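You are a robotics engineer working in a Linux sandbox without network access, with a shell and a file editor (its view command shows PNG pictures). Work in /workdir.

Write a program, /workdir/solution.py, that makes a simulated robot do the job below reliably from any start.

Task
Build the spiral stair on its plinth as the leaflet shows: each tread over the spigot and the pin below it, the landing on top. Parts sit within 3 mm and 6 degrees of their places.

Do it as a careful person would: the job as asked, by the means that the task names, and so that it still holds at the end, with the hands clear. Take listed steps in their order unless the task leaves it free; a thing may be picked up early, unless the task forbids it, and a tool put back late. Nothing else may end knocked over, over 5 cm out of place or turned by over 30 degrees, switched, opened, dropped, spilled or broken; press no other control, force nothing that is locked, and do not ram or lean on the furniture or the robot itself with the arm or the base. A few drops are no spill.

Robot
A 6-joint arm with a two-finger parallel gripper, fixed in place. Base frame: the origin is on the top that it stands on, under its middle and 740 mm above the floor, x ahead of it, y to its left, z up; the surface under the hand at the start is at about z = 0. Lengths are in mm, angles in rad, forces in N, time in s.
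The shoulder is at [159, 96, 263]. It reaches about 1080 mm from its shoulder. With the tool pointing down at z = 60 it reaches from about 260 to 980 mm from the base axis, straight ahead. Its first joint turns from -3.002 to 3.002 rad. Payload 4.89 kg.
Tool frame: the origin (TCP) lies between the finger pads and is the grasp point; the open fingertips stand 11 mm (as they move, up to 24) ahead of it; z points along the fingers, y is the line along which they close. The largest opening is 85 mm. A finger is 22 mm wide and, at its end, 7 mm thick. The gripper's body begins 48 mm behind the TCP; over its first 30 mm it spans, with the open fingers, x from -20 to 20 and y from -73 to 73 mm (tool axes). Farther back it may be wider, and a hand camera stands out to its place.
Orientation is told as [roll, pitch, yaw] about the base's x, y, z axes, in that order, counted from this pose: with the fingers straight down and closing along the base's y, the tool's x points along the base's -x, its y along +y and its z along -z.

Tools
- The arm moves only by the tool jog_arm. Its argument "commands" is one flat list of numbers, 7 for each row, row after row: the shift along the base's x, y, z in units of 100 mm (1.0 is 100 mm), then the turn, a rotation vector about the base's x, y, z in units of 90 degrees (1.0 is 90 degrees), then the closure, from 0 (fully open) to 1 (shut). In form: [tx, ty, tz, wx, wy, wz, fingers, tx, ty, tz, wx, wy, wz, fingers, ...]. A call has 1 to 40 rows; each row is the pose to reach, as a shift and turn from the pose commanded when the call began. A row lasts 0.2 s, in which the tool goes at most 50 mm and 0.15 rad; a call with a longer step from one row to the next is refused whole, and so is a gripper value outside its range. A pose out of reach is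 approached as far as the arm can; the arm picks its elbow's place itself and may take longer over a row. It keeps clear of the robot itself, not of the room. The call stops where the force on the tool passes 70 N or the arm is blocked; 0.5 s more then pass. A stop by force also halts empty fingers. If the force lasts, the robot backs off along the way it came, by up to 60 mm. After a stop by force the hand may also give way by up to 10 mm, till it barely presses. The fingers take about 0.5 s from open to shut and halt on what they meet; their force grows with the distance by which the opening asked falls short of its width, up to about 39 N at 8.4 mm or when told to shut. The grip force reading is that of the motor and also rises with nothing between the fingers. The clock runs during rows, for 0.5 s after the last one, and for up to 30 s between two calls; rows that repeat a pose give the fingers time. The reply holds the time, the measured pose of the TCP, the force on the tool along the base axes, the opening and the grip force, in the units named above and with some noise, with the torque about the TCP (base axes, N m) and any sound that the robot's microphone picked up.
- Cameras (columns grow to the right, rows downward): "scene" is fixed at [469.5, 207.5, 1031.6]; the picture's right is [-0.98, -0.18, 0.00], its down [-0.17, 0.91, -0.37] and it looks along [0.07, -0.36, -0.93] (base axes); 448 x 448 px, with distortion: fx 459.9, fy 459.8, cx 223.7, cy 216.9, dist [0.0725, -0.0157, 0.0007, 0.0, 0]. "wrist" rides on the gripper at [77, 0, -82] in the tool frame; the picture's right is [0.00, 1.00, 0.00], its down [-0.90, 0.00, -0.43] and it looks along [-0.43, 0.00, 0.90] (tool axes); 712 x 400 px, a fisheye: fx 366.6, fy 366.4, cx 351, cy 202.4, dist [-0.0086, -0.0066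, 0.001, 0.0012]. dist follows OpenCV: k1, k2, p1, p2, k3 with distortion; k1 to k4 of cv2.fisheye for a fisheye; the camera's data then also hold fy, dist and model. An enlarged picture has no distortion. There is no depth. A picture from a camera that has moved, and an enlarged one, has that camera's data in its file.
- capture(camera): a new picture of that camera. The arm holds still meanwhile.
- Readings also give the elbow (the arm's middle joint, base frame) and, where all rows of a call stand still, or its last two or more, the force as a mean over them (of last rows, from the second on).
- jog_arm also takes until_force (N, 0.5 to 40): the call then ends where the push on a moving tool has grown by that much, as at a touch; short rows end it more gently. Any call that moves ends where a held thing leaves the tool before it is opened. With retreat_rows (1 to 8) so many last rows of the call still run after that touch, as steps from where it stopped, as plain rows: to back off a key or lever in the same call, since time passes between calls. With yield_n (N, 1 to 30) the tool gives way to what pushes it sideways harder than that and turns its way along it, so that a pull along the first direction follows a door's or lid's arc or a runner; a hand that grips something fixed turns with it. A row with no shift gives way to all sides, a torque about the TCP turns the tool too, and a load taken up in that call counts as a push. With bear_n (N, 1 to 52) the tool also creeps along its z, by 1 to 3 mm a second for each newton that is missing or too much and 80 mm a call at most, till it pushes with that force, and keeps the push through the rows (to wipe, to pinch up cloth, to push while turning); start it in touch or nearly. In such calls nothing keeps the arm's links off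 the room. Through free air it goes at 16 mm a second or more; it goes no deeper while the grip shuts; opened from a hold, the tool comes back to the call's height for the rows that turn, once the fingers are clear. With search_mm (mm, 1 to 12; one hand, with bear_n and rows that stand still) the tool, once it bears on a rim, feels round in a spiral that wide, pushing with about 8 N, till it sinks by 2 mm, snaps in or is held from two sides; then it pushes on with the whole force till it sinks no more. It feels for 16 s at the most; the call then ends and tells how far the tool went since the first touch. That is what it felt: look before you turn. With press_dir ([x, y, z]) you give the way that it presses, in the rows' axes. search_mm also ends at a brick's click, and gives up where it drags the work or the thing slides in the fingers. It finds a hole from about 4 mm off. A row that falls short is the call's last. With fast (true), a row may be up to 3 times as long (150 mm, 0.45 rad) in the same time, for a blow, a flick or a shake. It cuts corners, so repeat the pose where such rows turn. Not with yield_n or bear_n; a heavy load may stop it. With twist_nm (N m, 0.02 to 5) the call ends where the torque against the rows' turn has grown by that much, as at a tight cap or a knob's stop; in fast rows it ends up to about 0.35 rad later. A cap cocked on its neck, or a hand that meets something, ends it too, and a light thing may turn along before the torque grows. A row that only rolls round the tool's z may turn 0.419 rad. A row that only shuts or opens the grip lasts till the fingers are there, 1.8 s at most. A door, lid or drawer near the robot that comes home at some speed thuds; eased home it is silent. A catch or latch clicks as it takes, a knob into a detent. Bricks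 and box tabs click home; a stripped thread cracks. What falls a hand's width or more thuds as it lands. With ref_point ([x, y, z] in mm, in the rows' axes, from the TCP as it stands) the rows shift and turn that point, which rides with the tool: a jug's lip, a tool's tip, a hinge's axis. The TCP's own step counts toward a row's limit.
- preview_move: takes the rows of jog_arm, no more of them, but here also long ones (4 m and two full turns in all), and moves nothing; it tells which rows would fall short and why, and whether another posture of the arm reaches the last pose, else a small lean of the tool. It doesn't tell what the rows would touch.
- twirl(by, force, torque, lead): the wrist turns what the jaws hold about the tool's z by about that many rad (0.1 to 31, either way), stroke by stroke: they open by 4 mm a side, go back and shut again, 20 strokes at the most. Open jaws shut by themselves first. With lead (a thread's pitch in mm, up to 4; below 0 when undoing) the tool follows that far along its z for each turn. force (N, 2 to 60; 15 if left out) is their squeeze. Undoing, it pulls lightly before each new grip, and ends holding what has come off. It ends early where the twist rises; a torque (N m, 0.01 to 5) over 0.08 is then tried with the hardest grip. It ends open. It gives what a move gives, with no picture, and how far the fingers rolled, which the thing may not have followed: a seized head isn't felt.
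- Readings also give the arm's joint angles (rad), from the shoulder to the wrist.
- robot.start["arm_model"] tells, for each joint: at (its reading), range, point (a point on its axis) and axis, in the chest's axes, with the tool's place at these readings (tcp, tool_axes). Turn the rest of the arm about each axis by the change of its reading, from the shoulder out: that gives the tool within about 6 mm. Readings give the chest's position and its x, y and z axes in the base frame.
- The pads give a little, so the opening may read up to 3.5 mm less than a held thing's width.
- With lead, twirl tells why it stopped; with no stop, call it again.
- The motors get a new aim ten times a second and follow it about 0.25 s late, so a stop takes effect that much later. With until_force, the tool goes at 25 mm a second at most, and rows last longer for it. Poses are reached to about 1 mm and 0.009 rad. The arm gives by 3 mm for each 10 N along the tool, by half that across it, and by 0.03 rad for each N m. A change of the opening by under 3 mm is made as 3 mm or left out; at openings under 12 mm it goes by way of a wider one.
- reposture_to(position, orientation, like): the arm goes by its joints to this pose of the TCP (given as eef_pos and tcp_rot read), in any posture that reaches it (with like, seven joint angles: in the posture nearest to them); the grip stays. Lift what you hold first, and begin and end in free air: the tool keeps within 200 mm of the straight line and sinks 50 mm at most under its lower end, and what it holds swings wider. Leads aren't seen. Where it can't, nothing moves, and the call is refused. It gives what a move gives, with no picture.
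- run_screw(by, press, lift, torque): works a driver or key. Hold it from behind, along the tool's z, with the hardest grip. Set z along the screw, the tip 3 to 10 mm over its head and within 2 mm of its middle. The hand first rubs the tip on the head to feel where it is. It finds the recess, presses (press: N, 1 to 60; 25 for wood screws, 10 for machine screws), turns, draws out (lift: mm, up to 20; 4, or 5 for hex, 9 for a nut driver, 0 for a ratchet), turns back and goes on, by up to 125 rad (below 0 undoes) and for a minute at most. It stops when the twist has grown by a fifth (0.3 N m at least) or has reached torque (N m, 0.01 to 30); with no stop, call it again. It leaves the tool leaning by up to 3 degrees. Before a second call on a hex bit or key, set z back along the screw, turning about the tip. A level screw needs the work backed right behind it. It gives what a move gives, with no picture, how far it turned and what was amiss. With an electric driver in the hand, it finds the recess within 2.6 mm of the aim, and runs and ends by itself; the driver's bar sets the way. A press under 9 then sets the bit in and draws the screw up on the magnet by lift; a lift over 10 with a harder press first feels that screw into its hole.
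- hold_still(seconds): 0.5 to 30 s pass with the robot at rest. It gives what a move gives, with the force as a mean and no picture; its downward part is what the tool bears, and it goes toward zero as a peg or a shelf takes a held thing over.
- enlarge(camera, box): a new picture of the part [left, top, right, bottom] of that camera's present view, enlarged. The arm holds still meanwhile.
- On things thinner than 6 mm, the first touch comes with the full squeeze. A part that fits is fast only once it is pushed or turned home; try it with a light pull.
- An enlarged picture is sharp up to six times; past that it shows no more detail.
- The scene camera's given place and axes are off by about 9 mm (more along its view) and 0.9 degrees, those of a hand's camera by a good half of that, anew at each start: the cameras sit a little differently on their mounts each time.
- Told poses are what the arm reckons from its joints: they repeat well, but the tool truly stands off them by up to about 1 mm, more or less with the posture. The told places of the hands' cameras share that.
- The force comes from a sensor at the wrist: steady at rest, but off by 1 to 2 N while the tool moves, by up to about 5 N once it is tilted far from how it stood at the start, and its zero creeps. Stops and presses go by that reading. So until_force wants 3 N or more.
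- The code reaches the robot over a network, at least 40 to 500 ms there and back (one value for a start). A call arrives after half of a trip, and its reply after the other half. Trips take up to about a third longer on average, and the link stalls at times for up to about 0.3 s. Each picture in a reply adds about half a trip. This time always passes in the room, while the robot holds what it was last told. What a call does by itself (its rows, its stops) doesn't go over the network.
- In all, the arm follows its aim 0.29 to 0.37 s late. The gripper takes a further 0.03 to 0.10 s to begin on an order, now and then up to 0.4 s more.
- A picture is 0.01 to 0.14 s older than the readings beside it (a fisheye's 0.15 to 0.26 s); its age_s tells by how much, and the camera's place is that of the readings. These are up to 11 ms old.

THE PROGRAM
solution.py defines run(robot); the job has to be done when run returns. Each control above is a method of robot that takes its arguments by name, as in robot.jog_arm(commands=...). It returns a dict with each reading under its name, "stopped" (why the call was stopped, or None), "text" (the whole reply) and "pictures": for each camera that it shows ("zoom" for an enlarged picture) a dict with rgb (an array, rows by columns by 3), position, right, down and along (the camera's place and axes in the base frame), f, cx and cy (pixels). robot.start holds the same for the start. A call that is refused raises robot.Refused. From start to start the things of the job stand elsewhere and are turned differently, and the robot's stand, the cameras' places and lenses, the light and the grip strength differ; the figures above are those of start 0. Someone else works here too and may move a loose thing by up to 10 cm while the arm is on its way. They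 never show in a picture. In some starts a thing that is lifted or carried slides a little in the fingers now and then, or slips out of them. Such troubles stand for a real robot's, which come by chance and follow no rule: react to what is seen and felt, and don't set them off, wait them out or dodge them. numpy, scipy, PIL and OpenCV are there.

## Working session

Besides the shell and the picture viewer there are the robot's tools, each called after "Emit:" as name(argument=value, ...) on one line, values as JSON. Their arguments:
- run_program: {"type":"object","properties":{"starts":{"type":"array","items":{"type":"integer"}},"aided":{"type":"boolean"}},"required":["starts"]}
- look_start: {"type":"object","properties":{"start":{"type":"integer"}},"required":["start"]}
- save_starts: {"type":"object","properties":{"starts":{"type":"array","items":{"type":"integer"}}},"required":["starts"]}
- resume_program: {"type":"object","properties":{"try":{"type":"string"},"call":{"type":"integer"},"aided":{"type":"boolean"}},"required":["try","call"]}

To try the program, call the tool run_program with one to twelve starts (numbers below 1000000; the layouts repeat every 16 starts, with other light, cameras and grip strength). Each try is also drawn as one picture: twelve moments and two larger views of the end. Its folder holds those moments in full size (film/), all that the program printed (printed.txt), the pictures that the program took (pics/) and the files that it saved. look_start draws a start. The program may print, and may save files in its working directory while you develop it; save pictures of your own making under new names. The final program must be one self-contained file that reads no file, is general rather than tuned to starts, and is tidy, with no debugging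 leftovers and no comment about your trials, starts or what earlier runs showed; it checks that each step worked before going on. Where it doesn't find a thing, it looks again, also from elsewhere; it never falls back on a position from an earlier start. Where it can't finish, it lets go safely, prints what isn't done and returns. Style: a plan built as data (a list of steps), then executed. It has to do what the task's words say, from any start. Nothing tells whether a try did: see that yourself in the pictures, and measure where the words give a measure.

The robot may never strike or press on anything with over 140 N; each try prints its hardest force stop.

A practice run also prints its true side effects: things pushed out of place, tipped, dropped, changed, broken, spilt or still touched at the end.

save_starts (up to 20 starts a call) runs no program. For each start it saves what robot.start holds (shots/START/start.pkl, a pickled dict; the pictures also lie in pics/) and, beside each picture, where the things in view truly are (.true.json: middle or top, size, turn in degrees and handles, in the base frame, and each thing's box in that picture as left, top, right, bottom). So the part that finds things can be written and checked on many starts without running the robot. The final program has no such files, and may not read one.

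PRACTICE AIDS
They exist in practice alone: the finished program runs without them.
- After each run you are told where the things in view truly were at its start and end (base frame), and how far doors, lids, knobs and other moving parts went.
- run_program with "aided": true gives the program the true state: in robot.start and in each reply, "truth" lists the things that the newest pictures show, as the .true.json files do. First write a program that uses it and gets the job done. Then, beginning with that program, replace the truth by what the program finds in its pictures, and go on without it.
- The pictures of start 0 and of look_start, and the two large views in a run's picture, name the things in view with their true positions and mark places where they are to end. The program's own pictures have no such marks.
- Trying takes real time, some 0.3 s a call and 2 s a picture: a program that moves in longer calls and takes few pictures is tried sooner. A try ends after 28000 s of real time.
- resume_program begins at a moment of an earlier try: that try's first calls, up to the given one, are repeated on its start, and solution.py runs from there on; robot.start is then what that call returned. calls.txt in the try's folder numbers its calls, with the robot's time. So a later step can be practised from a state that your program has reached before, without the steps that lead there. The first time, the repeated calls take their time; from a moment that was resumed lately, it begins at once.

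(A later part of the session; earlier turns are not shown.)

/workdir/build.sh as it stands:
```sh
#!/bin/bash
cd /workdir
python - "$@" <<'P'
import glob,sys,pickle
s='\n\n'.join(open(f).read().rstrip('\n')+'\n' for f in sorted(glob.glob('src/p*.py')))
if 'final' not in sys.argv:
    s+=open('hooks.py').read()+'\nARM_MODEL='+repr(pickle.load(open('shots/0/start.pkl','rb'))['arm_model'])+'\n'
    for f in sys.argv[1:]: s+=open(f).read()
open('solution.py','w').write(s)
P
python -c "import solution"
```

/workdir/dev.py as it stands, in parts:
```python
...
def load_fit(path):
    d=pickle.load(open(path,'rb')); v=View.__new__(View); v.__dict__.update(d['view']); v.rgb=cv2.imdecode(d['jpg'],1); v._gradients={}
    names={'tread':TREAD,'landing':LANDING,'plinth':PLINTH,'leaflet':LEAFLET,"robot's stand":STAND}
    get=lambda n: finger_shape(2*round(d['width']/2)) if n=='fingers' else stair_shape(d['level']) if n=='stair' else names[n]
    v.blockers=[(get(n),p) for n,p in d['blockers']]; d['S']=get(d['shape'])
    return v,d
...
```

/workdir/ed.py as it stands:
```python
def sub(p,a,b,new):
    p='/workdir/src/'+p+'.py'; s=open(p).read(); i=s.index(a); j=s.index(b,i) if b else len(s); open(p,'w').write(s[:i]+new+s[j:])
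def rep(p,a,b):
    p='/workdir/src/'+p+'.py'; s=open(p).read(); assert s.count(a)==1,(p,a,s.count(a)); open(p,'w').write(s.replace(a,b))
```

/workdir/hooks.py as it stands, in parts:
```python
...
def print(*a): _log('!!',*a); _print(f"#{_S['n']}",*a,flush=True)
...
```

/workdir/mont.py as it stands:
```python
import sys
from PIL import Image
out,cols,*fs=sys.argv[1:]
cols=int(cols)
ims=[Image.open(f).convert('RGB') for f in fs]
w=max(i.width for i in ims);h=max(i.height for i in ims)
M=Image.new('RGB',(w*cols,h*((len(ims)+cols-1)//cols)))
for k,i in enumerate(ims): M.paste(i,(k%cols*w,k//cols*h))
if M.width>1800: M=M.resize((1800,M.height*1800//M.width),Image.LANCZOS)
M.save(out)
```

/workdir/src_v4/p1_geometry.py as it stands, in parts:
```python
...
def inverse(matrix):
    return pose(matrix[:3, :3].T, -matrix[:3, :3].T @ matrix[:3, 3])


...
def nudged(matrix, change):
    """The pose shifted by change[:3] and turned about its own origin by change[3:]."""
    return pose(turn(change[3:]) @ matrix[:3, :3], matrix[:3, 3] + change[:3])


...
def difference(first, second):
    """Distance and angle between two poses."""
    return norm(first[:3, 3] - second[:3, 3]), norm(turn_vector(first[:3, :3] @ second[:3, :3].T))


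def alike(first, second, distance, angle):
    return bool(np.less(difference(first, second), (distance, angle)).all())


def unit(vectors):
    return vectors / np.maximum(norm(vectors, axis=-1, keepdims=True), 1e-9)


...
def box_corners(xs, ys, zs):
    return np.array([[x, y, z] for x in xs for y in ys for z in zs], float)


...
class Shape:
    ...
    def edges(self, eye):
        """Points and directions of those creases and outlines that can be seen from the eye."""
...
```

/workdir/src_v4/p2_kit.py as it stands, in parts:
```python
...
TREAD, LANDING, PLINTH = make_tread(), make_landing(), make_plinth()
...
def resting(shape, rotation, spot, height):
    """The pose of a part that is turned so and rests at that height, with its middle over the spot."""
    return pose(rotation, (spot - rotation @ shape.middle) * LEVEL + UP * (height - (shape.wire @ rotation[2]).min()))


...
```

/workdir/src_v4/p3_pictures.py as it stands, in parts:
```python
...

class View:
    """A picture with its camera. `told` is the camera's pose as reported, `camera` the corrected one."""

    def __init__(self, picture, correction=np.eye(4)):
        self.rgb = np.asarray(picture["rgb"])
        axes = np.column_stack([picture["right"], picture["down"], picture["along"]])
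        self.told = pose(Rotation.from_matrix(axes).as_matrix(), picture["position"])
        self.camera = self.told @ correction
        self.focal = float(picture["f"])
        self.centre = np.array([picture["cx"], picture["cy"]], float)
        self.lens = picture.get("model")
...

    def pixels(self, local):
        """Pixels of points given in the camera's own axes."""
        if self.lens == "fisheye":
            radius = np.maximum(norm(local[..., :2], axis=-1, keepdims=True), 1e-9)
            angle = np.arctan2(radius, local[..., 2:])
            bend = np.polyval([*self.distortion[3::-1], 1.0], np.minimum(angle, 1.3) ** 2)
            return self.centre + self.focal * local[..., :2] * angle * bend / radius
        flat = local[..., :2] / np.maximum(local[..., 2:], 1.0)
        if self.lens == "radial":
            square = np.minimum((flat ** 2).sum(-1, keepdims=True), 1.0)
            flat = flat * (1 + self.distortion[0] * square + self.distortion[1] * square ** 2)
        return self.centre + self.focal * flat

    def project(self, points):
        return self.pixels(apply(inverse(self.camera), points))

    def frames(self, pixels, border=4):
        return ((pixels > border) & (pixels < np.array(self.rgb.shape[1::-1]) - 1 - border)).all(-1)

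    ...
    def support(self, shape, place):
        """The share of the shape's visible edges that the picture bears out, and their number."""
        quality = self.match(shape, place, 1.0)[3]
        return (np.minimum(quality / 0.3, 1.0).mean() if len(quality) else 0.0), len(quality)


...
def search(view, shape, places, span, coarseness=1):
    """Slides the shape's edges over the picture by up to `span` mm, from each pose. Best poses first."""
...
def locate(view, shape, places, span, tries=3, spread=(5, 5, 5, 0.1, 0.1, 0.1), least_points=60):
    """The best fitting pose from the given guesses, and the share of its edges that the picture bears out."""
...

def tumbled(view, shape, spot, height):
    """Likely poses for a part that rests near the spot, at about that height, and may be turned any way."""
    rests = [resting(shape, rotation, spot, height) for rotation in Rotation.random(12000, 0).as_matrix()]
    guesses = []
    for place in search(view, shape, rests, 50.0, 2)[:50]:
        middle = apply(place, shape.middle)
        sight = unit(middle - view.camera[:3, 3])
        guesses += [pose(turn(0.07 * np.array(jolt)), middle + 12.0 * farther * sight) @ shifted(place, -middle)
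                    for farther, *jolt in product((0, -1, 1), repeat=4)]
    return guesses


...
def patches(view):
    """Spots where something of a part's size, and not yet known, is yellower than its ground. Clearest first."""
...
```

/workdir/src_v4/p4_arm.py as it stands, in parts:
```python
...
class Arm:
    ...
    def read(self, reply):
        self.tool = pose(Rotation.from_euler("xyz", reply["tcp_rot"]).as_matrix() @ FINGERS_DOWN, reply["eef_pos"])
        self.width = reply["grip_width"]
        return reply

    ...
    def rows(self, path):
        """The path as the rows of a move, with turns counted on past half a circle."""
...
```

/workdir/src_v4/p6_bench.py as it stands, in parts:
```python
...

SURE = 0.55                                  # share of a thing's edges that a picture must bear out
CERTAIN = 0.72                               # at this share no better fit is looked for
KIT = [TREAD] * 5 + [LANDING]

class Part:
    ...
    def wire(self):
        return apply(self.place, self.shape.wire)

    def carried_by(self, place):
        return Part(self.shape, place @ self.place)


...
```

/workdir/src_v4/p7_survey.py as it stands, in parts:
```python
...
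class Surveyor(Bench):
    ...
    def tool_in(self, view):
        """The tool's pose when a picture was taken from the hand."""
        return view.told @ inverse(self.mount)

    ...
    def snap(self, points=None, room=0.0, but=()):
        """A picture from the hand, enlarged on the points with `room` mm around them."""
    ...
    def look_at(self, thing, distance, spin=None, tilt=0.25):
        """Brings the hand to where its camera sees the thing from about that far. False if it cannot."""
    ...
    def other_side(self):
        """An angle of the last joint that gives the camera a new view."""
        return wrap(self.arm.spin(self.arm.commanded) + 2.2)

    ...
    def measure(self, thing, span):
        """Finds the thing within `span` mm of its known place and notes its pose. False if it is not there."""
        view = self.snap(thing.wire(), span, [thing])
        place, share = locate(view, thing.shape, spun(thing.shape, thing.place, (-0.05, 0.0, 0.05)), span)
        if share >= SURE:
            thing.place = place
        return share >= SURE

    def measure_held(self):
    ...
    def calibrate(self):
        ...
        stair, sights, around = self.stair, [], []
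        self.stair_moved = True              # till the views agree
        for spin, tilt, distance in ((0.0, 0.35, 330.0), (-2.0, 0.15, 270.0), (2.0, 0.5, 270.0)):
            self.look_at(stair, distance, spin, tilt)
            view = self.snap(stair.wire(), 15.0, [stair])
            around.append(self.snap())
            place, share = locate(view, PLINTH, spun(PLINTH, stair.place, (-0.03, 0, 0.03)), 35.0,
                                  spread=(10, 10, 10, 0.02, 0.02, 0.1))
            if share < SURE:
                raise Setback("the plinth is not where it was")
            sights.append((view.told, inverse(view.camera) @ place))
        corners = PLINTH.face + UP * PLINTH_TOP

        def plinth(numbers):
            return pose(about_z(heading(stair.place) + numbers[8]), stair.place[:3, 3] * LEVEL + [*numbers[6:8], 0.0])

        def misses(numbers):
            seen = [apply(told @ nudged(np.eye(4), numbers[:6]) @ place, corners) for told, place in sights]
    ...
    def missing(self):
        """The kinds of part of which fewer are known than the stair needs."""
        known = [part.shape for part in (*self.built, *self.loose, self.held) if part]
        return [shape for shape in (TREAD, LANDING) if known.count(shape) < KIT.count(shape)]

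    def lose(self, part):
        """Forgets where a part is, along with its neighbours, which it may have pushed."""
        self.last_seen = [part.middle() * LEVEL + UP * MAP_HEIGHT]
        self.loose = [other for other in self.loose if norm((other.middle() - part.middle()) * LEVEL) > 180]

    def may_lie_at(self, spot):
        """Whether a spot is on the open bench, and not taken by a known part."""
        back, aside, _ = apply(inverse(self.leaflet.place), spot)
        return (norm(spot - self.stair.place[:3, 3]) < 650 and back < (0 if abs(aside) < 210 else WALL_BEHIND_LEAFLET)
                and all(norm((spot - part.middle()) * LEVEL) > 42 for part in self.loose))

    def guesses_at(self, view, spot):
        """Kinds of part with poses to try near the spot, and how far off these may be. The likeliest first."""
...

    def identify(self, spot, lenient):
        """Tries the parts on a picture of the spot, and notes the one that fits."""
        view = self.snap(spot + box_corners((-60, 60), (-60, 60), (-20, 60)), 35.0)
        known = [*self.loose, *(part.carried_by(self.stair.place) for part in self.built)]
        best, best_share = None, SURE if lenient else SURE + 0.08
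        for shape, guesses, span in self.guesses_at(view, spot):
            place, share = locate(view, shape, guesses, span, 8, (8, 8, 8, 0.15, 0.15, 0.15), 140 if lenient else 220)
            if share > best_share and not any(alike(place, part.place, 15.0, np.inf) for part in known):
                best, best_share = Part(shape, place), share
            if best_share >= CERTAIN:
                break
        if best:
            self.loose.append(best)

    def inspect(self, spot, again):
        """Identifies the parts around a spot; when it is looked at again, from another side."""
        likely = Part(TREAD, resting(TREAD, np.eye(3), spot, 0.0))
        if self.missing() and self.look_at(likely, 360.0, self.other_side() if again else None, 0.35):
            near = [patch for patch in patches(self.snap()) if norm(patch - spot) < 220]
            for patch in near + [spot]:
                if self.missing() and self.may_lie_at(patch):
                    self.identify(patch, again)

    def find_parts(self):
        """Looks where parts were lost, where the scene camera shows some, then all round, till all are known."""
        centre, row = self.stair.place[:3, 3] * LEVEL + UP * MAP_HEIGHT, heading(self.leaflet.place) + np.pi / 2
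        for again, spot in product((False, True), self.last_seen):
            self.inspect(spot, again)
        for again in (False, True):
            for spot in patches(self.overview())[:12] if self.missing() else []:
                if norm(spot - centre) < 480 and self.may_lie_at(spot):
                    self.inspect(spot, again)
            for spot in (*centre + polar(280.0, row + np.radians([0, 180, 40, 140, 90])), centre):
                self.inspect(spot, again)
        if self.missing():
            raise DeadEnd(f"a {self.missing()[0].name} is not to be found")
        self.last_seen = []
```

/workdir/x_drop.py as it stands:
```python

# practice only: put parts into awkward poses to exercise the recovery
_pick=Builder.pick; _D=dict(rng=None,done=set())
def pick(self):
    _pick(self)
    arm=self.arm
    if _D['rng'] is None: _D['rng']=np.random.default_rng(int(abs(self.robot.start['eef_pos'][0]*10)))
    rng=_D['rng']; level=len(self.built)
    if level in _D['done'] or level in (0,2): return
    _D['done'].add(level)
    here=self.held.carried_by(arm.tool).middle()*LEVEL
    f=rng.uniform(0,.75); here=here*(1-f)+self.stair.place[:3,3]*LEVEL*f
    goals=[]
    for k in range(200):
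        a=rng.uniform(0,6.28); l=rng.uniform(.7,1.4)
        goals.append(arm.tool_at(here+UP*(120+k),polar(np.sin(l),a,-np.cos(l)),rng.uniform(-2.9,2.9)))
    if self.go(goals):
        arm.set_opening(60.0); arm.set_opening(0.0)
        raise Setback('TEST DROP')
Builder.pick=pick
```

View /workdir/runs/024_start1610/film.png

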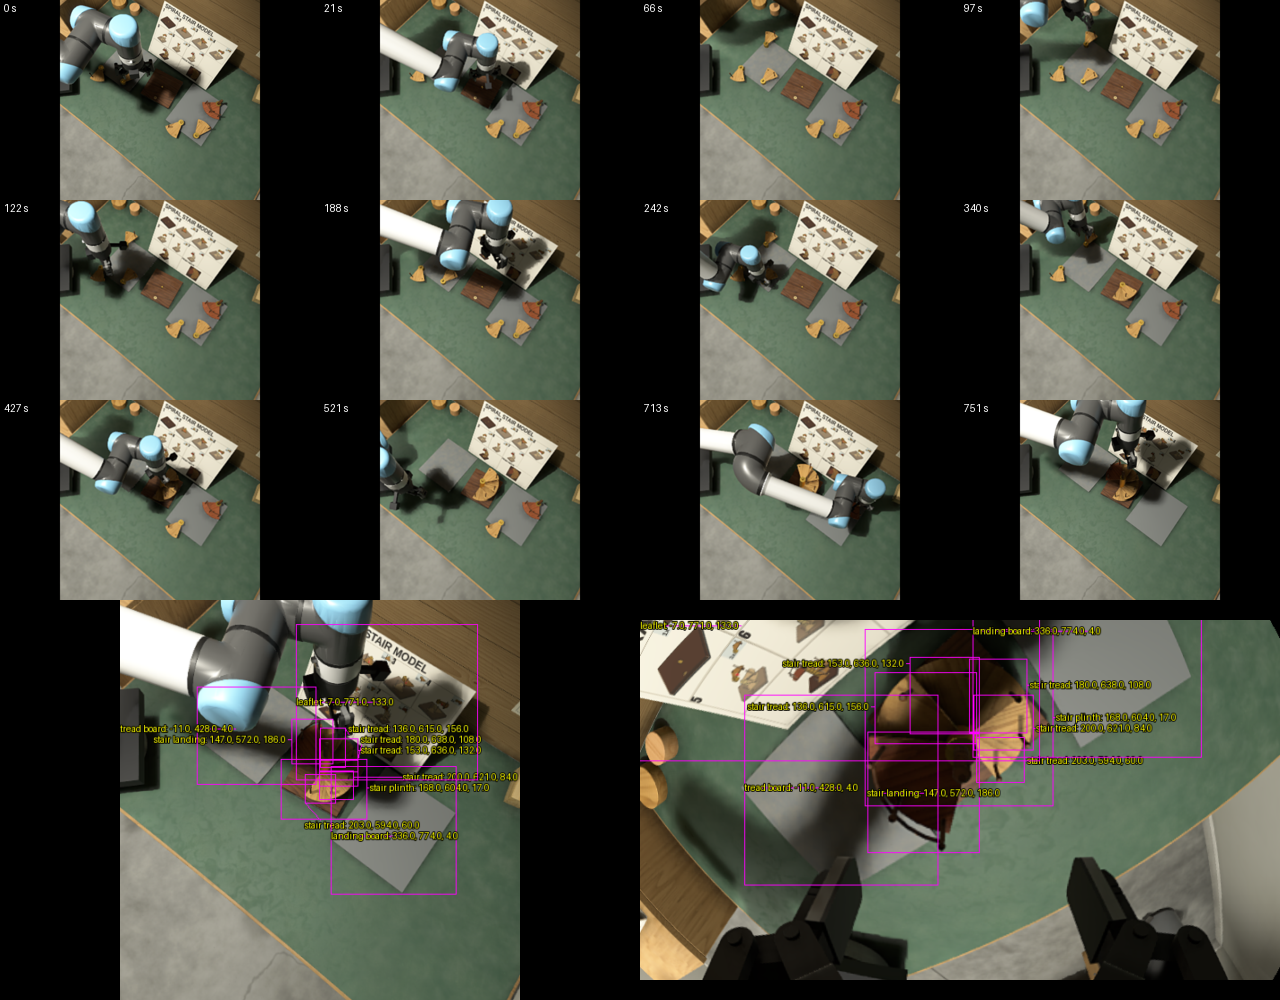

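```bash
cd /workdir && R=runs/025_start1610; awk '{n=substr($1,2)+0; if(n<=84||(n>=183&&n<=312))print}' $R/log.txt | grep -vE 'share 0.[0-3]|TRUE|jog' | cut -c1-130 | head -70
```

```text
#7   fit001 plinth share 0.65 n 336 [164.8 610.2 -7.8] yaw 52.9 lean 0.6 moved 106.6 cpu 0.4
#7 find_plinth  cpu 2.6
#11   fit002 plinth share 0.89 n 381 [165.3 610.4 -8.9] yaw -37.0 lean 0.6 moved 1.3 cpu 0.1
#15   fit003 plinth share 0.95 n 335 [165.2 599.3 -8.3] yaw -37.0 lean 0.7 moved 11.0 cpu 0.1
#20   fit004 plinth share 0.96 n 385 [174.9 606.1 -8.8] yaw -37.1 lean 0.4 moved 11.0 cpu 0.1
#20 calibrate [-3.  -0.9 -9.4] [-0.3 -0.4 -0.2] plinth [168.7 604.6 0.0] yaw -37.1 lean 0.0 leaflet [-7.0 772.1 0.0] yaw 134.7 lea
#25   fit005 landing share 0.89 n 629 [306.2 894.0 8.0] yaw -74.5 lean 0.2 moved 66.3 cpu 0.3
#26   fit006 landing share 0.51 n 503 [457.5 742.3 8.4] yaw 132.8 lean 0.6 moved 55.8 cpu 0.7
#26   fit007 tread share 0.92 n 469 [457.1 742.5 8.8] yaw 133.3 lean 0.3 moved 37.9 cpu 0.2
#27   fit008 landing share 0.79 n 331 [381.8 675.2 7.4] yaw -55.5 lean 0.8 moved 43.8 cpu 0.6
#28   fit011 tread share 0.51 n 453 [285.5 901.1 86.7] yaw -1.5 lean 100.6 moved 95.7 cpu 1.6
#32   fit012 landing share 0.44 n 448 [105.2 391.1 8.0] yaw 129.0 lean 0.7 moved 62.0 cpu 0.7
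#32   fit013 tread share 0.88 n 325 [104.9 390.7 8.6] yaw 129.1 lean 0.5 moved 44.9 cpu 0.2
#33   fit014 landing share 0.47 n 678 [6.4 273.1 8.4] yaw -18.7 lean 0.7 moved 89.1 cpu 0.8
#33   fit015 tread share 0.92 n 494 [6.4 273.1 8.2] yaw -18.8 lean 0.6 moved 91.1 cpu 0.2
#37   fit016 landing share 0.41 n 617 [-133.2 427.8 8.2] yaw 147.2 lean 0.5 moved 51.5 cpu 0.7
#37   fit017 tread share 0.91 n 420 [-133.4 427.8 8.6] yaw 147.5 lean 0.2 moved 34.3 cpu 0.2
#39   fit023 tread share 0.44 n 460 [-380.0 609.3 60.2] yaw -137.0 lean 102.6 moved 87.1 cpu 1.6
#43   fit026 tread share 0.52 n 505 [-41.9 551.0 88.1] yaw -136.1 lean 88.7 moved 116.6 cpu 1.6
#48   fit032 tread share 0.55 n 390 [334.2 933.9 91.4] yaw -5.7 lean 108.9 moved 38.7 cpu 1.6
#49   fit035 tread share 0.48 n 391 [392.8 838.4 93.9] yaw -24.1 lean 109.2 moved 46.0 cpu 1.5
#50   preview: (row 19: the arm would meet the robot's body; short by 6.0 mm and 0.017 rad; no clear posture reaches the last pose
#54   fit038 tread share 0.54 n 406 [145.5 377.5 93.9] yaw -125.0 lean 99.3 moved 91.1 cpu 1.6
#57   fit047 tread share 0.48 n 497 [104.1 338.9 106.0] yaw 32.4 lean 99.3 moved 26.1 cpu 1.7
#61   fit050 tread share 0.45 n 455 [313.5 634.9 8.7] yaw 92.3 lean 66.8 moved 78.4 cpu 1.5
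#66   fit056 tread share 0.54 n 454 [243.5 563.0 80.7] yaw 110.3 lean 103.0 moved 19.3 cpu 1.7
#67   fit059 tread share 0.42 n 443 [346.0 401.8 109.9] yaw -123.0 lean 106.6 moved 193.6 cpu 1.4
#72   fit065 tread share 0.62 n 396 [190.0 722.1 98.6] yaw -26.2 lean 96.8 moved 110.6 cpu 1.4
#72   fit066 tread share 0.44 n 522 [243.2 681.9 100.4] yaw 140.2 lean 97.0 moved 195.0 cpu 1.7
#78   fit069 tread share 0.47 n 511 [153.3 874.1 101.4] yaw 122.5 lean 85.7 moved 80.1 cpu 1.7
#80   fit075 tread share 0.50 n 400 [119.5 921.0 69.6] yaw 125.5 lean 85.8 moved 52.5 cpu 1.5
#81   fit078 tread share 0.58 n 439 [124.4 988.8 101.7] yaw 119.1 lean 94.1 moved 60.3 cpu 1.6
#81 find_parts  cpu 123.0
#84 approach [104.9 390.7 8.6] yaw 129.1 lean 0.5 grip w30 cost 1.0 [-3.0 0.0 29.7] yaw -0.0 lean 180.0 cpu 0.4
#185   fit113 tread share 0.82 n 349 [169.0 604.8 94.5] yaw 117.8 lean 0.3 moved 1.1 cpu 0.2
#185 set_on_stair  cpu 1.6
#185 !! fit tread 5: no tread can be gripped where it lies
#191   fit114 landing share 0.88 n 629 [306.1 894.1 8.0] yaw -74.5 lean 0.2 moved 66.4 cpu 0.2
#192   fit115 landing share 0.80 n 322 [382.0 674.9 7.0] yaw -55.5 lean 0.8 moved 39.3 cpu 0.7
#193   fit118 tread share 0.46 n 450 [284.9 900.9 87.4] yaw -1.7 lean 100.7 moved 110.6 cpu 1.8
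#197   fit121 tread share 0.49 n 477 [282.2 1208.1 12.4] yaw -85.7 lean 40.9 moved 33.1 cpu 1.9
#199   fit127 tread share 0.41 n 505 [160.3 1101.8 21.8] yaw -90.5 lean 109.1 moved 70.1 cpu 1.8
#209   fit139 tread share 0.51 n 461 [423.1 861.5 109.0] yaw 111.3 lean 98.5 moved 36.9 cpu 1.5
#210   preview: (row 19: the arm would meet the robot's body; short by 18.0 mm and 0.017 rad; no clear posture reaches the last po
#211   preview: (row 19: the arm would meet the robot's body; short by 6.0 mm and 0.017 rad; no clear posture reaches the last pos
#215   fit142 tread share 0.50 n 437 [120.7 308.4 114.7] yaw 127.6 lean 121.7 moved 76.1 cpu 1.7
#217   fit148 tread share 0.50 n 442 [198.7 333.8 83.8] yaw 178.6 lean 57.9 moved 151.2 cpu 1.6
#218   fit151 tread share 0.58 n 475 [225.9 455.6 117.1] yaw 95.4 lean 124.9 moved 48.7 cpu 1.6
#219   fit154 tread share 0.49 n 450 [128.9 317.3 113.9] yaw 139.2 lean 121.7 moved 34.1 cpu 1.6
#223   fit157 tread share 0.42 n 513 [265.8 589.5 43.2] yaw -51.3 lean 118.7 moved 42.9 cpu 1.9
#233   fit169 tread share 0.51 n 441 [120.6 546.5 62.9] yaw -119.7 lean 58.4 moved 48.6 cpu 1.6
#234   fit172 tread share 0.50 n 486 [61.3 554.5 45.4] yaw -25.9 lean 115.3 moved 25.3 cpu 1.3
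#234   fit173 tread share 0.51 n 461 [152.4 531.9 124.0] yaw 156.6 lean 115.0 moved 5.2 cpu 1.6
#234   fit174 tread share 0.51 n 459 [195.8 521.0 161.2] yaw 157.7 lean 115.0 moved 94.6 cpu 1.6
#234   fit175 tread share 0.42 n 339 [168.1 577.8 199.9] yaw 160.1 lean 121.5 moved 82.1 cpu 1.6
#234   fit176 tread share 0.42 n 353 [202.8 584.8 247.9] yaw 163.4 lean 121.5 moved 39.1 cpu 1.6
#240   fit182 tread share 0.41 n 306 [63.5 894.8 48.8] yaw 97.8 lean 160.1 moved 182.9 cpu 1.6
#245   fit188 tread share 0.49 n 501 [166.3 1022.0 94.2] yaw 76.1 lean 106.5 moved 134.4 cpu 1.6
#246   fit191 tread share 0.54 n 346 [349.7 1172.8 49.4] yaw -132.2 lean 142.9 moved 72.5 cpu 1.7
#247   fit194 tread share 0.51 n 438 [140.7 925.0 88.1] yaw 90.7 lean 73.2 moved 103.6 cpu 1.6
#251   fit197 tread share 0.52 n 504 [-46.1 546.7 102.2] yaw -136.0 lean 88.9 moved 19.2 cpu 1.7
#258   preview: (row 32: the arm would meet the robot's body; short by 5.0 mm and 0.035 rad; no clear posture reaches the last pos
#263   fit206 tread share 0.46 n 520 [16.0 308.1 59.2] yaw 41.0 lean 80.5 moved 99.6 cpu 1.7
#264   fit209 tread share 0.43 n 403 [76.2 340.5 85.8] yaw -123.3 lean 99.4 moved 65.8 cpu 1.6
#265   fit212 tread share 0.52 n 468 [127.1 125.9 98.3] yaw -107.6 lean 135.6 moved 105.5 cpu 1.6
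#266   fit215 tread share 0.46 n 504 [146.3 374.9 79.1] yaw -132.4 lean 99.3 moved 48.6 cpu 1.8
#271   fit218 tread share 0.45 n 459 [269.0 523.2 111.5] yaw 82.3 lean 119.9 moved 49.1 cpu 1.7
#272   fit221 tread share 0.51 n 497 [257.2 521.0 93.6] yaw 76.4 lean 122.7 moved 66.5 cpu 1.7
#273   fit224 tread share 0.87 n 170 [379.8 674.7 9.3] yaw -55.2 lean 0.3 moved 111.4 cpu 1.2
#279   fit233 tread share 0.54 n 437 [478.6 359.1 92.8] yaw -35.3 lean 115.2 moved 28.3 cpu 1.4
```

```bash
cd /workdir && python - <<'E'
from ed import *
rep('p3_pictures',"""def tumbled(view, shape, spot, height):""",'''def recognise(view, place, span):
    """The kind of part that fits the picture best near a pose, with its pose and its share of edges borne out."""
    return max(((shape, *locate(view, shape, [place], span)) for shape in (TREAD, LANDING)), key=lambda fit: fit[2])


def tumbled(view, shape, spot, height):''')
sub('p7_survey',"    def identify(","    def find_parts(",'''    def identify(self, spot, lenient):
        """Tries the parts on a picture of the spot. Notes one that surely fits, and returns one that only may."""
        view = self.snap(spot + box_corners((-60, 60), (-60, 60), (-20, 60)), 35.0)
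        best, best_share = None, SURE if lenient else SURE + 0.08
        for shape, guesses, span in self.guesses_at(view, spot):
            place, share = locate(view, shape, guesses, span, 8, (8, 8, 8, 0.15, 0.15, 0.15), 140 if lenient else 220)
            if share > best_share and not self.is_known(place):
                best, best_share = place, share
            if best_share >= CERTAIN:
                break
        if best is None:
            return None
        part = Part(recognise(view, best, 2.0)[0], best)
        if best_share < CERTAIN or view.frames(view.project(part.wire())).mean() < 0.9:
            return part
        self.loose.append(part)
        return None

    def confirm(self, part):
        """Looks at a doubtful part from another side, and notes it if it is there."""
        if self.missing() and not self.is_known(part.place) and self.look_at(part, 300.0, self.other_side()):
            shape, place, share = recognise(self.snap(part.wire(), 30.0), part.place, 15.0)
            if share >= SURE and not self.is_known(place):
                self.loose.append(Part(shape, place))

    def inspect(self, spot, again):
        """Identifies the parts around a spot; when it is looked at again, from another side."""
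        likely = Part(TREAD, resting(TREAD, np.eye(3), spot, 0.0))
        if self.missing() and self.look_at(likely, 360.0, self.other_side() if again else None, 0.35):
            near = [patch for patch in patches(self.snap()) if norm(patch - spot) < 220] + [spot]
            doubtful = [self.identify(patch, again) for patch in near if self.missing() and self.may_lie_at(patch)]
            for part in filter(None, doubtful):
                self.confirm(part)

''')
rep('p7_survey',"""    def lose(self, part):""",'''    def is_known(self, place):
        """Whether a part has been noted at about this position."""
        known = [*self.loose, *(part.carried_by(self.stair.place) for part in self.built)]
        return any(difference(place, part.place)[0] < 15.0 for part in known)

    def lose(self, part):''')
E
grep -B1 measure_held runs/025_start1611/log.txt | grep fit | cut -c1-110
python - <<'E'
import re,glob,numpy as np
v=[]
for d in glob.glob('/workdir/runs/01[689]_*/log.txt')+glob.glob('/workdir/runs/02[015]_*/log.txt'):
    L=open(d).read().split('\n')
    v+=[float(re.search(r'share (\S+)',a)[1]) for a,b in zip(L,L[1:]) if 'measure_held' in b and 'share' in a]
print(len(v),np.percentile(v,[0,1,2,5,10,50]))
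E
ls runs/024_start1611/pics/*zoom.png | tail -24 | xargs -n1 basename | tr '\n' ' '
```

```text
#51   fit034 tread share 0.61 n 337 [202.7 -349.8 109.4] yaw -5.6 lean 0.3 moved 10.2 cpu 1.1
#55   fit035 tread share 0.73 n 328 [304.4 -592.8 102.6] yaw -162.3 lean 0.3 moved 0.8 cpu 0.2
#59   fit038 tread share 0.75 n 333 [312.3 -522.9 39.3] yaw -162.1 lean 0.3 moved 10.3 cpu 1.1
#74   fit043 tread share 0.66 n 327 [236.1 -752.8 109.1] yaw 112.0 lean 0.8 moved 10.2 cpu 1.0
#77   fit044 tread share 0.75 n 327 [357.3 -579.4 125.9] yaw -117.2 lean 0.7 moved 0.2 cpu 0.2
#81   fit046 tread share 0.82 n 329 [314.1 -523.4 63.6] yaw -117.3 lean 0.2 moved 0.5 cpu 0.1
#96   fit050 tread share 0.75 n 339 [350.3 -293.8 108.4] yaw 91.6 lean 0.4 moved 1.7 cpu 0.2
#100   fit052 tread share 0.72 n 337 [223.2 -599.8 150.3] yaw -72.4 lean 0.9 moved 10.2 cpu 1.1
#104   fit055 tread share 0.71 n 336 [314.0 -522.3 87.4] yaw -72.4 lean 0.4 moved 10.9 cpu 1.0
#121   fit059 tread share 0.72 n 329 [259.1 -210.4 110.1] yaw -153.0 lean 0.5 moved 1.2 cpu 0.2
#125   fit061 tread share 0.56 n 328 [356.3 -442.7 173.4] yaw -27.3 lean 1.2 moved 9.3 cpu 1.0
#129   fit064 tread share 0.62 n 328 [315.2 -522.8 110.1] yaw -27.2 lean 0.7 moved 10.2 cpu 1.1
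#144   fit069 tread share 0.59 n 333 [196.0 -860.2 109.7] yaw 0.2 lean 2.6 moved 9.6 cpu 1.1
#147   fit071 tread share 0.62 n 328 [317.2 -426.4 196.2] yaw 16.7 lean 3.3 moved 9.2 cpu 1.1
#151   fit074 tread share 0.55 n 336 [316.0 -522.1 135.0] yaw 17.0 lean 0.3 moved 10.5 cpu 1.0
#167   fit079 landing share 0.64 n 320 [347.9 -884.2 107.7] yaw -20.5 lean 0.4 moved 9.6 cpu 1.2
#170   fit081 landing share 0.69 n 322 [294.0 -476.3 220.8] yaw 62.0 lean 0.7 moved 9.7 cpu 1.1
#174   fit084 landing share 0.61 n 323 [315.6 -521.6 158.8] yaw 62.3 lean 0.8 moved 10.3 cpu 1.1
865 [0.15   0.6064 0.64   0.67   0.69   0.78  ]
167_zoom.png 171_zoom.png 174_zoom.png 177_zoom.png 178_zoom.png 182_zoom.png 185_zoom.png 188_zoom.png 189_zoom.png 192_zoom.png 196_zoom.png 199_zoom.png 200_zoom.png 203_zoom.png 210_zoom.png 213_zoom.png 216_zoom.png 221_zoom.png 224_zoom.png 225_zoom.png 228_zoom.png 235_zoom.png 238_zoom.png 239_zoom.png 
```

```bash
cd /workdir && R=runs/025_start1611; python mont.py /tmp/m1611.png 2 $R/fit061.jpg $R/fit074.jpg $R/fit069.jpg $R/fit084.jpg
```

```text
(no output)
```

View /tmp/m1611.png

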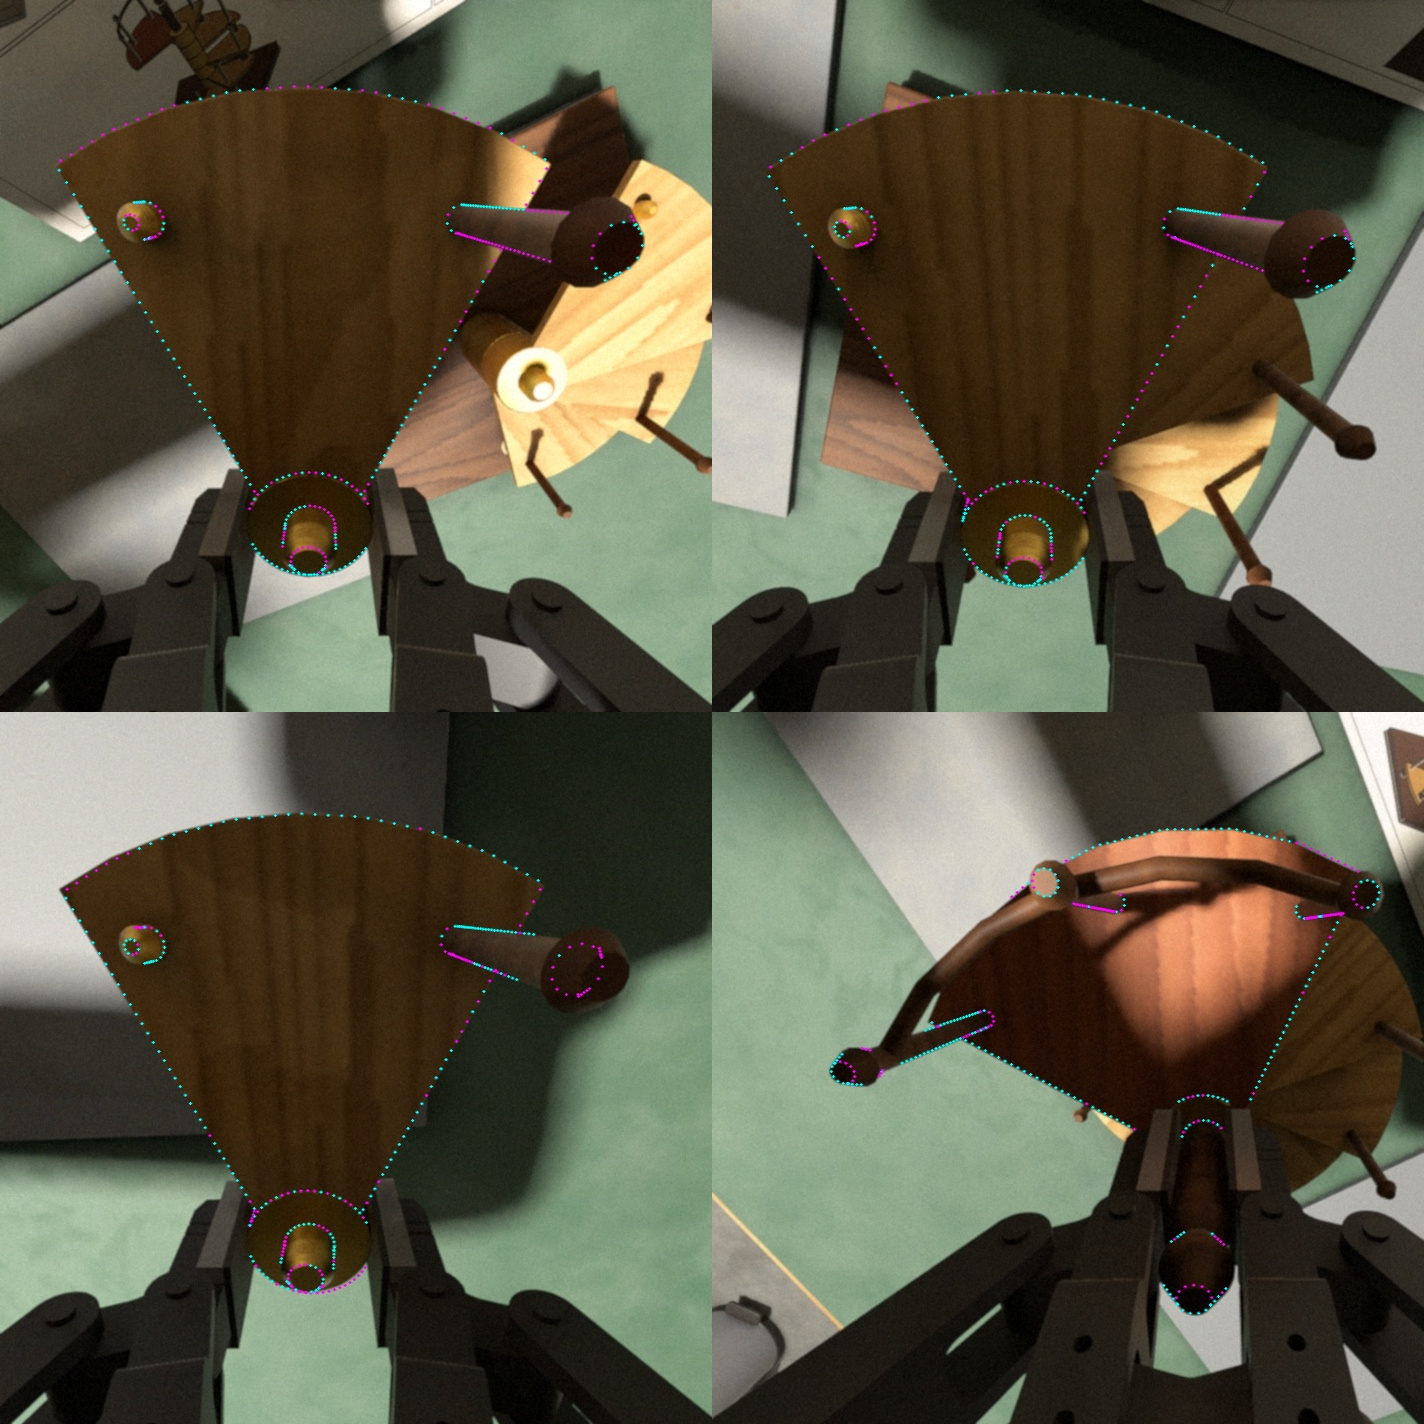

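```bash
cd /workdir && python - <<'E'
from ed import *
rep('p3_pictures',"""    def pixels(self, local):""",'''    def halved(self):
        """The view at half its size, in which soft edges stand out better from the grain."""
        view = copy.copy(self)
        view.rgb = cv2.resize(self.rgb, None, fx=0.5, fy=0.5, interpolation=cv2.INTER_AREA)
        view.focal, view.centre, view._gradients = self.focal / 2, (self.centre - 0.5) / 2, {}
        return view

    def pixels(self, local):''')
E
cat > t12.py <<'E'
from dev import *
import re
rng=np.random.default_rng(0); fs=[]
for d in sorted(glob.glob('runs/01[689]_*')+glob.glob('runs/02[015]_*')):
    L=open(d+'/log.txt').read().split('\n')
    fs+=[(float(re.search(r'share (\S+)',a)[1]),d+'/'+a.split()[1]+'.pkl') for a,b in zip(L,L[1:]) if 'measure_held' in b and 'share' in a]
fs.sort(); fs=fs[:40]+fs[40::12]; rows=[]
for s,f in fs:
    v,d=load_fit(f); h=v.halved(); g=nudged(d['place'],rng.normal(0,1,6)*[.5,.5,.5,.01,.01,.02])
    p1,s1=locate(v,d['S'],[g],14.0,tries=6); p2,s2=locate(h,d['S'],[g],14.0,tries=6)
    w=[]
    for k in range(3):
        bad=nudged(d['place'],np.r_[0,0,0,unit(rng.normal(0,1,3))*rng.uniform(.1,.4)])
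        for vv in (v,h):
            p,sh=locate(vv,d['S'],[bad],14.0); w.append(0 if alike(p,d['place'],1.5,.04) else sh)
    rows.append([s,s1,s2,*difference(p1,d['place']),*difference(p2,d['place']),max(w[::2]),max(w[1::2])])
    if s<.62: print(f[5:],np.round(rows[-1],2))
R=np.array(rows); R[:,[4,6]]*=57.3
print('orig full half | dfull deg | dhalf deg | wrong full, half'); print(np.percentile(R,[3,10,50,90,98],axis=0))
E
python t12.py
```

```text
016_start9/fit107.pkl [ 0.15  0.15  0.21 16.15  0.02 15.99  0.02  0.16  0.22]
020_start22/fit080.pkl [ 0.42  0.41  0.51  8.43  0.   22.18  0.01  0.45  0.26]
020_start23/fit065.pkl [0.48 0.48 0.55 0.05 0.   0.48 0.   0.43 0.52]
025_start1611/fit074.pkl [0.55 0.54 0.73 0.05 0.   0.27 0.   0.38 0.47]
019_start28/fit089.pkl [0.56 0.61 0.53 0.98 0.02 4.42 0.02 0.14 0.17]
025_start1611/fit061.pkl [0.56 0.57 0.7  0.03 0.   0.4  0.   0.31 0.37]
020_start17/fit072.pkl [0.59 0.57 0.72 1.21 0.02 1.1  0.01 0.18 0.33]
025_start1611/fit069.pkl [0.59 0.65 0.77 0.83 0.03 0.71 0.02 0.36 0.43]
020_start25/fit056.pkl [0.6  0.58 0.72 0.08 0.   0.34 0.   0.29 0.39]
020_start22/fit088.pkl [0.61 0.62 0.79 0.05 0.   0.33 0.   0.22 0.26]
025_start1611/fit034.pkl [0.61 0.63 0.75 0.01 0.   0.14 0.   0.24 0.3 ]
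025_start1611/fit084.pkl [0.61 0.61 0.8  0.   0.   0.62 0.01 0.24 0.22]
orig full half | dfull deg | dhalf deg | wrong full, half
[[0.55 0.49 0.54 0.01 0.   0.06 0.06 0.18 0.2 ]
 [0.61 0.61 0.7  0.01 0.01 0.1  0.11 0.23 0.24]
 [0.74 0.73 0.8  0.02 0.02 0.21 0.18 0.36 0.4 ]
 [0.85 0.85 0.86 0.26 0.29 0.52 0.51 0.44 0.53]
 [0.89 0.88 0.88 7.28 1.39 9.12 1.33 0.59 0.71]]
```

```bash
cd /workdir && python - <<'E'
from ed import *
rep('p3_pictures',"""def recognise(view, place, span):""",'''def convincing(view, shape, place, share):
    """Whether a fit is borne out well enough. One that nearly is may pass on its soft edges."""
    return share >= SURE or (share >= SURE - 0.12 and view.halved().support(shape, place)[0] >= SURE + 0.1)


def recognise(view, place, span):''')
old="""SURE = 0.55                                  # share of a thing's edges that a picture must bear out
CERTAIN = 0.72                               # at this share no better fit is looked for
"""
rep('p6_bench',old,"")
rep('p3_pictures',"class View:",old+"\n\nclass View:")
rep('p7_survey',"""        if share >= SURE:
            thing.place = place
        return share >= SURE
""","""        seen = convincing(view, thing.shape, place, share)
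        if seen:
            thing.place = place
        return seen
""")
rep('p7_survey',"""        if share >= SURE:
            part.place = inverse(self.tool_in(view)) @ place
        return share >= SURE
""","""        seen = convincing(view, part.shape, place, share)
        if seen:
            part.place = inverse(self.tool_in(view)) @ place
        return seen
""")
rep('p8_job',"""        if share < SURE:
            self.stair_moved = True""","""        if not convincing(view, top.shape, place, share):
            self.stair_moved = True""")
E
./build.sh x_drop.py; awk 'length>120{print FILENAME":"FNR": "length}' src/*.py
```

```text
(no output)
```

Emit:
run_program(starts=[1610,1611,1606,1607,1603,1615], aided=true)

```text
start 1610: the program ran to its end; ended at 579 s after 280 calls; force stops 0; side effects: none; picture: runs/026_start1610/film.png
truly, at the start (base frame, mm): stair plinth middle [168.0, 604.0, 17.0], turned 53.0 degrees; stair tread middle [39.0, 262.0, 46.0], turned -19.0 degrees; stair tread middle [82.0, 418.0, 46.0], turned 129.0 degrees; stair tread middle [-164.0, 446.0, 46.0], turned 147.0 degrees; stair tread middle [400.0, 646.0, 46.0], turned -55.0 degrees; stair tread middle [432.0, 768.0, 46.0], turned 133.0 degrees; stair landing middle [332.0, 864.0, 52.0], turned -75.0 degrees; tread board middle [-11.0, 428.0, 4.0], turned 45.0 degrees; leaflet middle [-7.0, 771.0, 133.0], turned 45.0 degrees; landing board middle [336.0, 774.0, 4.0], turned 45.0 degrees
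truly, at the end (base frame, mm): stair plinth middle [168.0, 604.0, 17.0], turned 53.0 degrees; stair tread middle [151.0, 636.0, 132.0], turned 117.0 degrees; stair tread middle [202.0, 594.0, 60.0], turned -17.0 degrees; stair tread middle [178.0, 638.0, 108.0], turned 73.0 degrees; stair tread middle [134.0, 615.0, 156.0], turned 162.0 degrees; stair tread middle [199.0, 621.0, 84.0], turned 28.0 degrees; stair landing middle [145.0, 572.0, 186.0], turned -153.0 degrees; leaflet middle [-10.0, 772.0, 133.0], turned 46.0 degrees; landing board middle [336.0, 774.0, 4.0], turned 45.0 degrees; tread board middle [-11.0, 428.0, 4.0], turned 45.0 degrees
#78 fit tread 2: TEST DROP
#144 fit tread 4: TEST DROP
#206 fit tread 5: TEST DROP
#247 fit the landing: TEST DROP
#280 The stair is built.
#280 END built 6 calls 280 real 443 cpu 47

start 1611: the program ran to its end; ended at 771 s after 327 calls; force stops 0; side effects: none; picture: runs/026_start1611/film.png
truly, at the start (base frame, mm): stair plinth middle [313.0, -522.0, 17.0], turned -92.0 degrees; stair tread middle [228.0, -226.0, 46.0], turned -153.0 degrees; stair tread middle [237.0, -354.0, 46.0], turned -6.0 degrees; stair tread middle [348.0, -259.0, 46.0], turned 91.0 degrees; stair tread middle [222.0, -721.0, 46.0], turned 111.0 degrees; stair tread middle [231.0, -859.0, 46.0], turned 0.0 degrees; stair landing middle [398.0, -884.0, 52.0], turned -20.0 degrees; landing board middle [302.0, -794.0, 4.0], turned -88.0 degrees
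truly, at the end (base frame, mm): stair plinth middle [313.0, -522.0, 17.0], turned -92.0 degrees; stair tread middle [323.0, -555.0, 108.0], turned -73.0 degrees; stair tread middle [279.0, -532.0, 60.0], turned -163.0 degrees; stair tread middle [347.0, -511.0, 156.0], turned 16.0 degrees; stair tread middle [296.0, -553.0, 84.0], turned -118.0 degrees; stair tread middle [344.0, -538.0, 132.0], turned -28.0 degrees; stair landing middle [314.0, -482.0, 186.0], turned 61.0 degrees; leaflet middle [559.0, -554.0, 133.0], turned -90.0 degrees; tread board middle [310.0, -295.0, 4.0], turned -90.0 degrees; landing board middle [302.0, -794.0, 4.0], turned -88.0 degrees
#67 fit tread 2: the tread is no longer where it was
#91 fit tread 2: TEST DROP
#164 fit tread 4: TEST DROP
#230 fit tread 5: TEST DROP
#295 fit the landing: TEST DROP
#327 The stair is built.
#327 END built 6 calls 327 real 683 cpu 179

start 1606: the program ran to its end; ended at 748 s after 301 calls; force stops 0; side effects: none; picture: runs/026_start1606/film.png
truly, at the start (base frame, mm): stair plinth middle [261.0, -543.0, 17.0], turned -79.0 degrees; stair tread middle [249.0, -183.0, 46.0], turned 98.0 degrees; stair tread middle [229.0, -357.0, 46.0], turned -8.0 degrees; stair tread middle [368.0, -328.0, 46.0], turned 165.0 degrees; stair tread middle [231.0, -742.0, 46.0], turned 1.0 degrees; stair tread middle [223.0, -863.0, 46.0], turned -6.0 degrees; stair landing middle [359.0, -840.0, 52.0], turned -178.0 degrees; tread board middle [304.0, -301.0, 4.0], turned -92.0 degrees; landing board middle [299.0, -805.0, 4.0], turned -94.0 degrees; leaflet middle [550.0, -540.0, 133.0], turned -90.0 degrees
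truly, at the end (base frame, mm): stair plinth middle [261.0, -543.0, 17.0], turned -79.0 degrees; stair tread middle [294.0, -550.0, 132.0], turned -13.0 degrees; stair tread middle [230.0, -561.0, 60.0], turned -149.0 degrees; stair tread middle [252.0, -577.0, 84.0], turned -104.0 degrees; stair tread middle [290.0, -524.0, 156.0], turned 32.0 degrees; stair tread middle [279.0, -573.0, 108.0], turned -59.0 degrees; stair landing middle [250.0, -504.0, 186.0], turned 77.0 degrees; leaflet middle [550.0, -540.0, 133.0], turned -90.0 degrees; tread board middle [304.0, -301.0, 4.0], turned -92.0 degrees; landing board middle [299.0, -805.0, 4.0], turned -94.0 degrees
#77 fit tread 2: TEST DROP
#141 fit tread 4: TEST DROP
#209 fit tread 5: TEST DROP
#270 fit the landing: TEST DROP
#301 The stair is built.
#301 END built 6 calls 301 real 617 cpu 123

start 1607: the program ran to its end; ended at 523 s after 293 calls; force stops 0; side effects: none; picture: runs/026_start1607/film.png
truly, at the start (base frame, mm): stair plinth middle [503.0, -263.0, 17.0], turned 171.0 degrees; stair tread middle [720.0, -191.0, 46.0], turned 169.0 degrees; stair tread middle [716.0, -4.0, 38.0], turned 174.0 degrees; stair tread middle [848.0, -175.0, 46.0], turned -5.0 degrees; stair tread middle [323.0, -187.0, 46.0], turned -85.0 degrees; stair tread middle [202.0, -187.0, 46.0], turned -92.0 degrees; stair landing middle [184.0, -328.0, 52.0], turned -167.0 degrees
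truly, at the end (base frame, mm): stair plinth middle [503.0, -263.0, 17.0], turned 171.0 degrees; stair tread middle [474.0, -244.0, 84.0], turned 146.0 degrees; stair tread middle [469.0, -271.0, 108.0], turned -169.0 degrees; stair tread middle [484.0, -294.0, 132.0], turned -124.0 degrees; stair tread middle [497.0, -229.0, 60.0], turned 101.0 degrees; stair tread middle [511.0, -299.0, 156.0], turned -79.0 degrees; stair landing middle [544.0, -269.0, 186.0], turned -34.0 degrees; leaflet middle [502.0, -510.0, 133.0], turned 180.0 degrees; landing board middle [265.0, -260.0, 4.0], turned -180.0 degrees; tread board middle [755.0, -260.0, 4.0], turned -180.0 degrees
#75 fit tread 2: TEST DROP
#141 fit tread 4: TEST DROP
#154 fit tread 4: the tread has left the fingers
#196 fit tread 5: TEST DROP
#260 fit the landing: TEST DROP
#293 The stair is built.
#293 END built 6 calls 293 real 416 cpu 45

start 1603: the program ran to its end; ended at 577 s after 298 calls; force stops 0; side effects: none; picture: runs/026_start1603/film.png
truly, at the start (base frame, mm): stair plinth middle [305.0, -542.0, 17.0], turned -90.0 degrees; stair tread middle [230.0, -212.0, 46.0], turned 154.0 degrees; stair tread middle [129.0, -375.0, 38.0], turned -88.0 degrees; stair tread middle [352.0, -247.0, 46.0], turned -91.0 degrees; stair tread middle [238.0, -727.0, 46.0], turned 5.0 degrees; stair tread middle [238.0, -848.0, 46.0], turned -2.0 degrees; stair landing middle [380.0, -863.0, 52.0], turned 12.0 degrees; landing board middle [310.0, -785.0, 4.0], turned -90.0 degrees; leaflet middle [563.0, -579.0, 133.0], turned -90.0 degrees
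truly, at the end (base frame, mm): stair plinth middle [305.0, -542.0, 17.0], turned -90.0 degrees; stair tread middle [337.0, -556.0, 132.0], turned -25.0 degrees; stair tread middle [338.0, -529.0, 156.0], turned 20.0 degrees; stair tread middle [317.0, -574.0, 108.0], turned -70.0 degrees; stair tread middle [272.0, -554.0, 60.0], turned -160.0 degrees; stair tread middle [290.0, -574.0, 84.0], turned -115.0 degrees; stair landing middle [303.0, -501.0, 186.0], turned 64.0 degrees; leaflet middle [565.0, -579.0, 133.0], turned -90.0 degrees; landing board middle [310.0, -785.0, 4.0], turned -90.0 degrees; tread board middle [292.0, -295.0, 4.0], turned -89.0 degrees
#61 fit tread 2: the tread is no longer where it was
#82 fit tread 2: TEST DROP
#149 fit tread 4: TEST DROP
#162 fit tread 4: the tread has left the fingers
#205 fit tread 5: TEST DROP
#265 fit the landing: TEST DROP
#298 The stair is built.
#298 END built 6 calls 298 real 466 cpu 56

start 1615: the program ran to its end; ended at 703 s after 321 calls; force stops 0; side effects: none; picture: runs/026_start1615/film.png
truly, at the start (base frame, mm): stair plinth middle [511.0, -269.0, 17.0], turned 172.0 degrees; stair tread middle [817.0, -187.0, 46.0], turned -90.0 degrees; stair tread middle [738.0, 5.0, 38.0], turned 87.0 degrees; stair tread middle [839.0, -331.0, 46.0], turned -15.0 degrees; stair tread middle [323.0, -187.0, 46.0], turned -85.0 degrees; stair tread middle [202.0, -187.0, 46.0], turned -92.0 degrees; stair landing middle [238.0, -309.0, 52.0], turned 94.0 degrees
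truly, at the end (base frame, mm): stair plinth middle [511.0, -269.0, 17.0], turned 172.0 degrees; stair tread middle [519.0, -305.0, 156.0], turned -78.0 degrees; stair tread middle [476.0, -277.0, 108.0], turned -168.0 degrees; stair tread middle [481.0, -250.0, 84.0], turned 147.0 degrees; stair tread middle [504.0, -234.0, 60.0], turned 102.0 degrees; stair tread middle [492.0, -299.0, 132.0], turned -123.0 degrees; stair landing middle [551.0, -274.0, 186.0], turned -33.0 degrees; leaflet middle [510.0, -500.0, 133.0], turned -180.0 degrees; landing board middle [265.0, -260.0, 4.0], turned 180.0 degrees; tread board middle [755.0, -260.0, 4.0], turned 180.0 degrees
#78 fit tread 2: TEST DROP
#145 fit tread 4: TEST DROP
#212 fit tread 5: TEST DROP
#269 fit the landing: the landing is no longer where it was
#287 fit the landing: TEST DROP
#321 The stair is built.
#321 END built 6 calls 321 real 545 cpu 83
```

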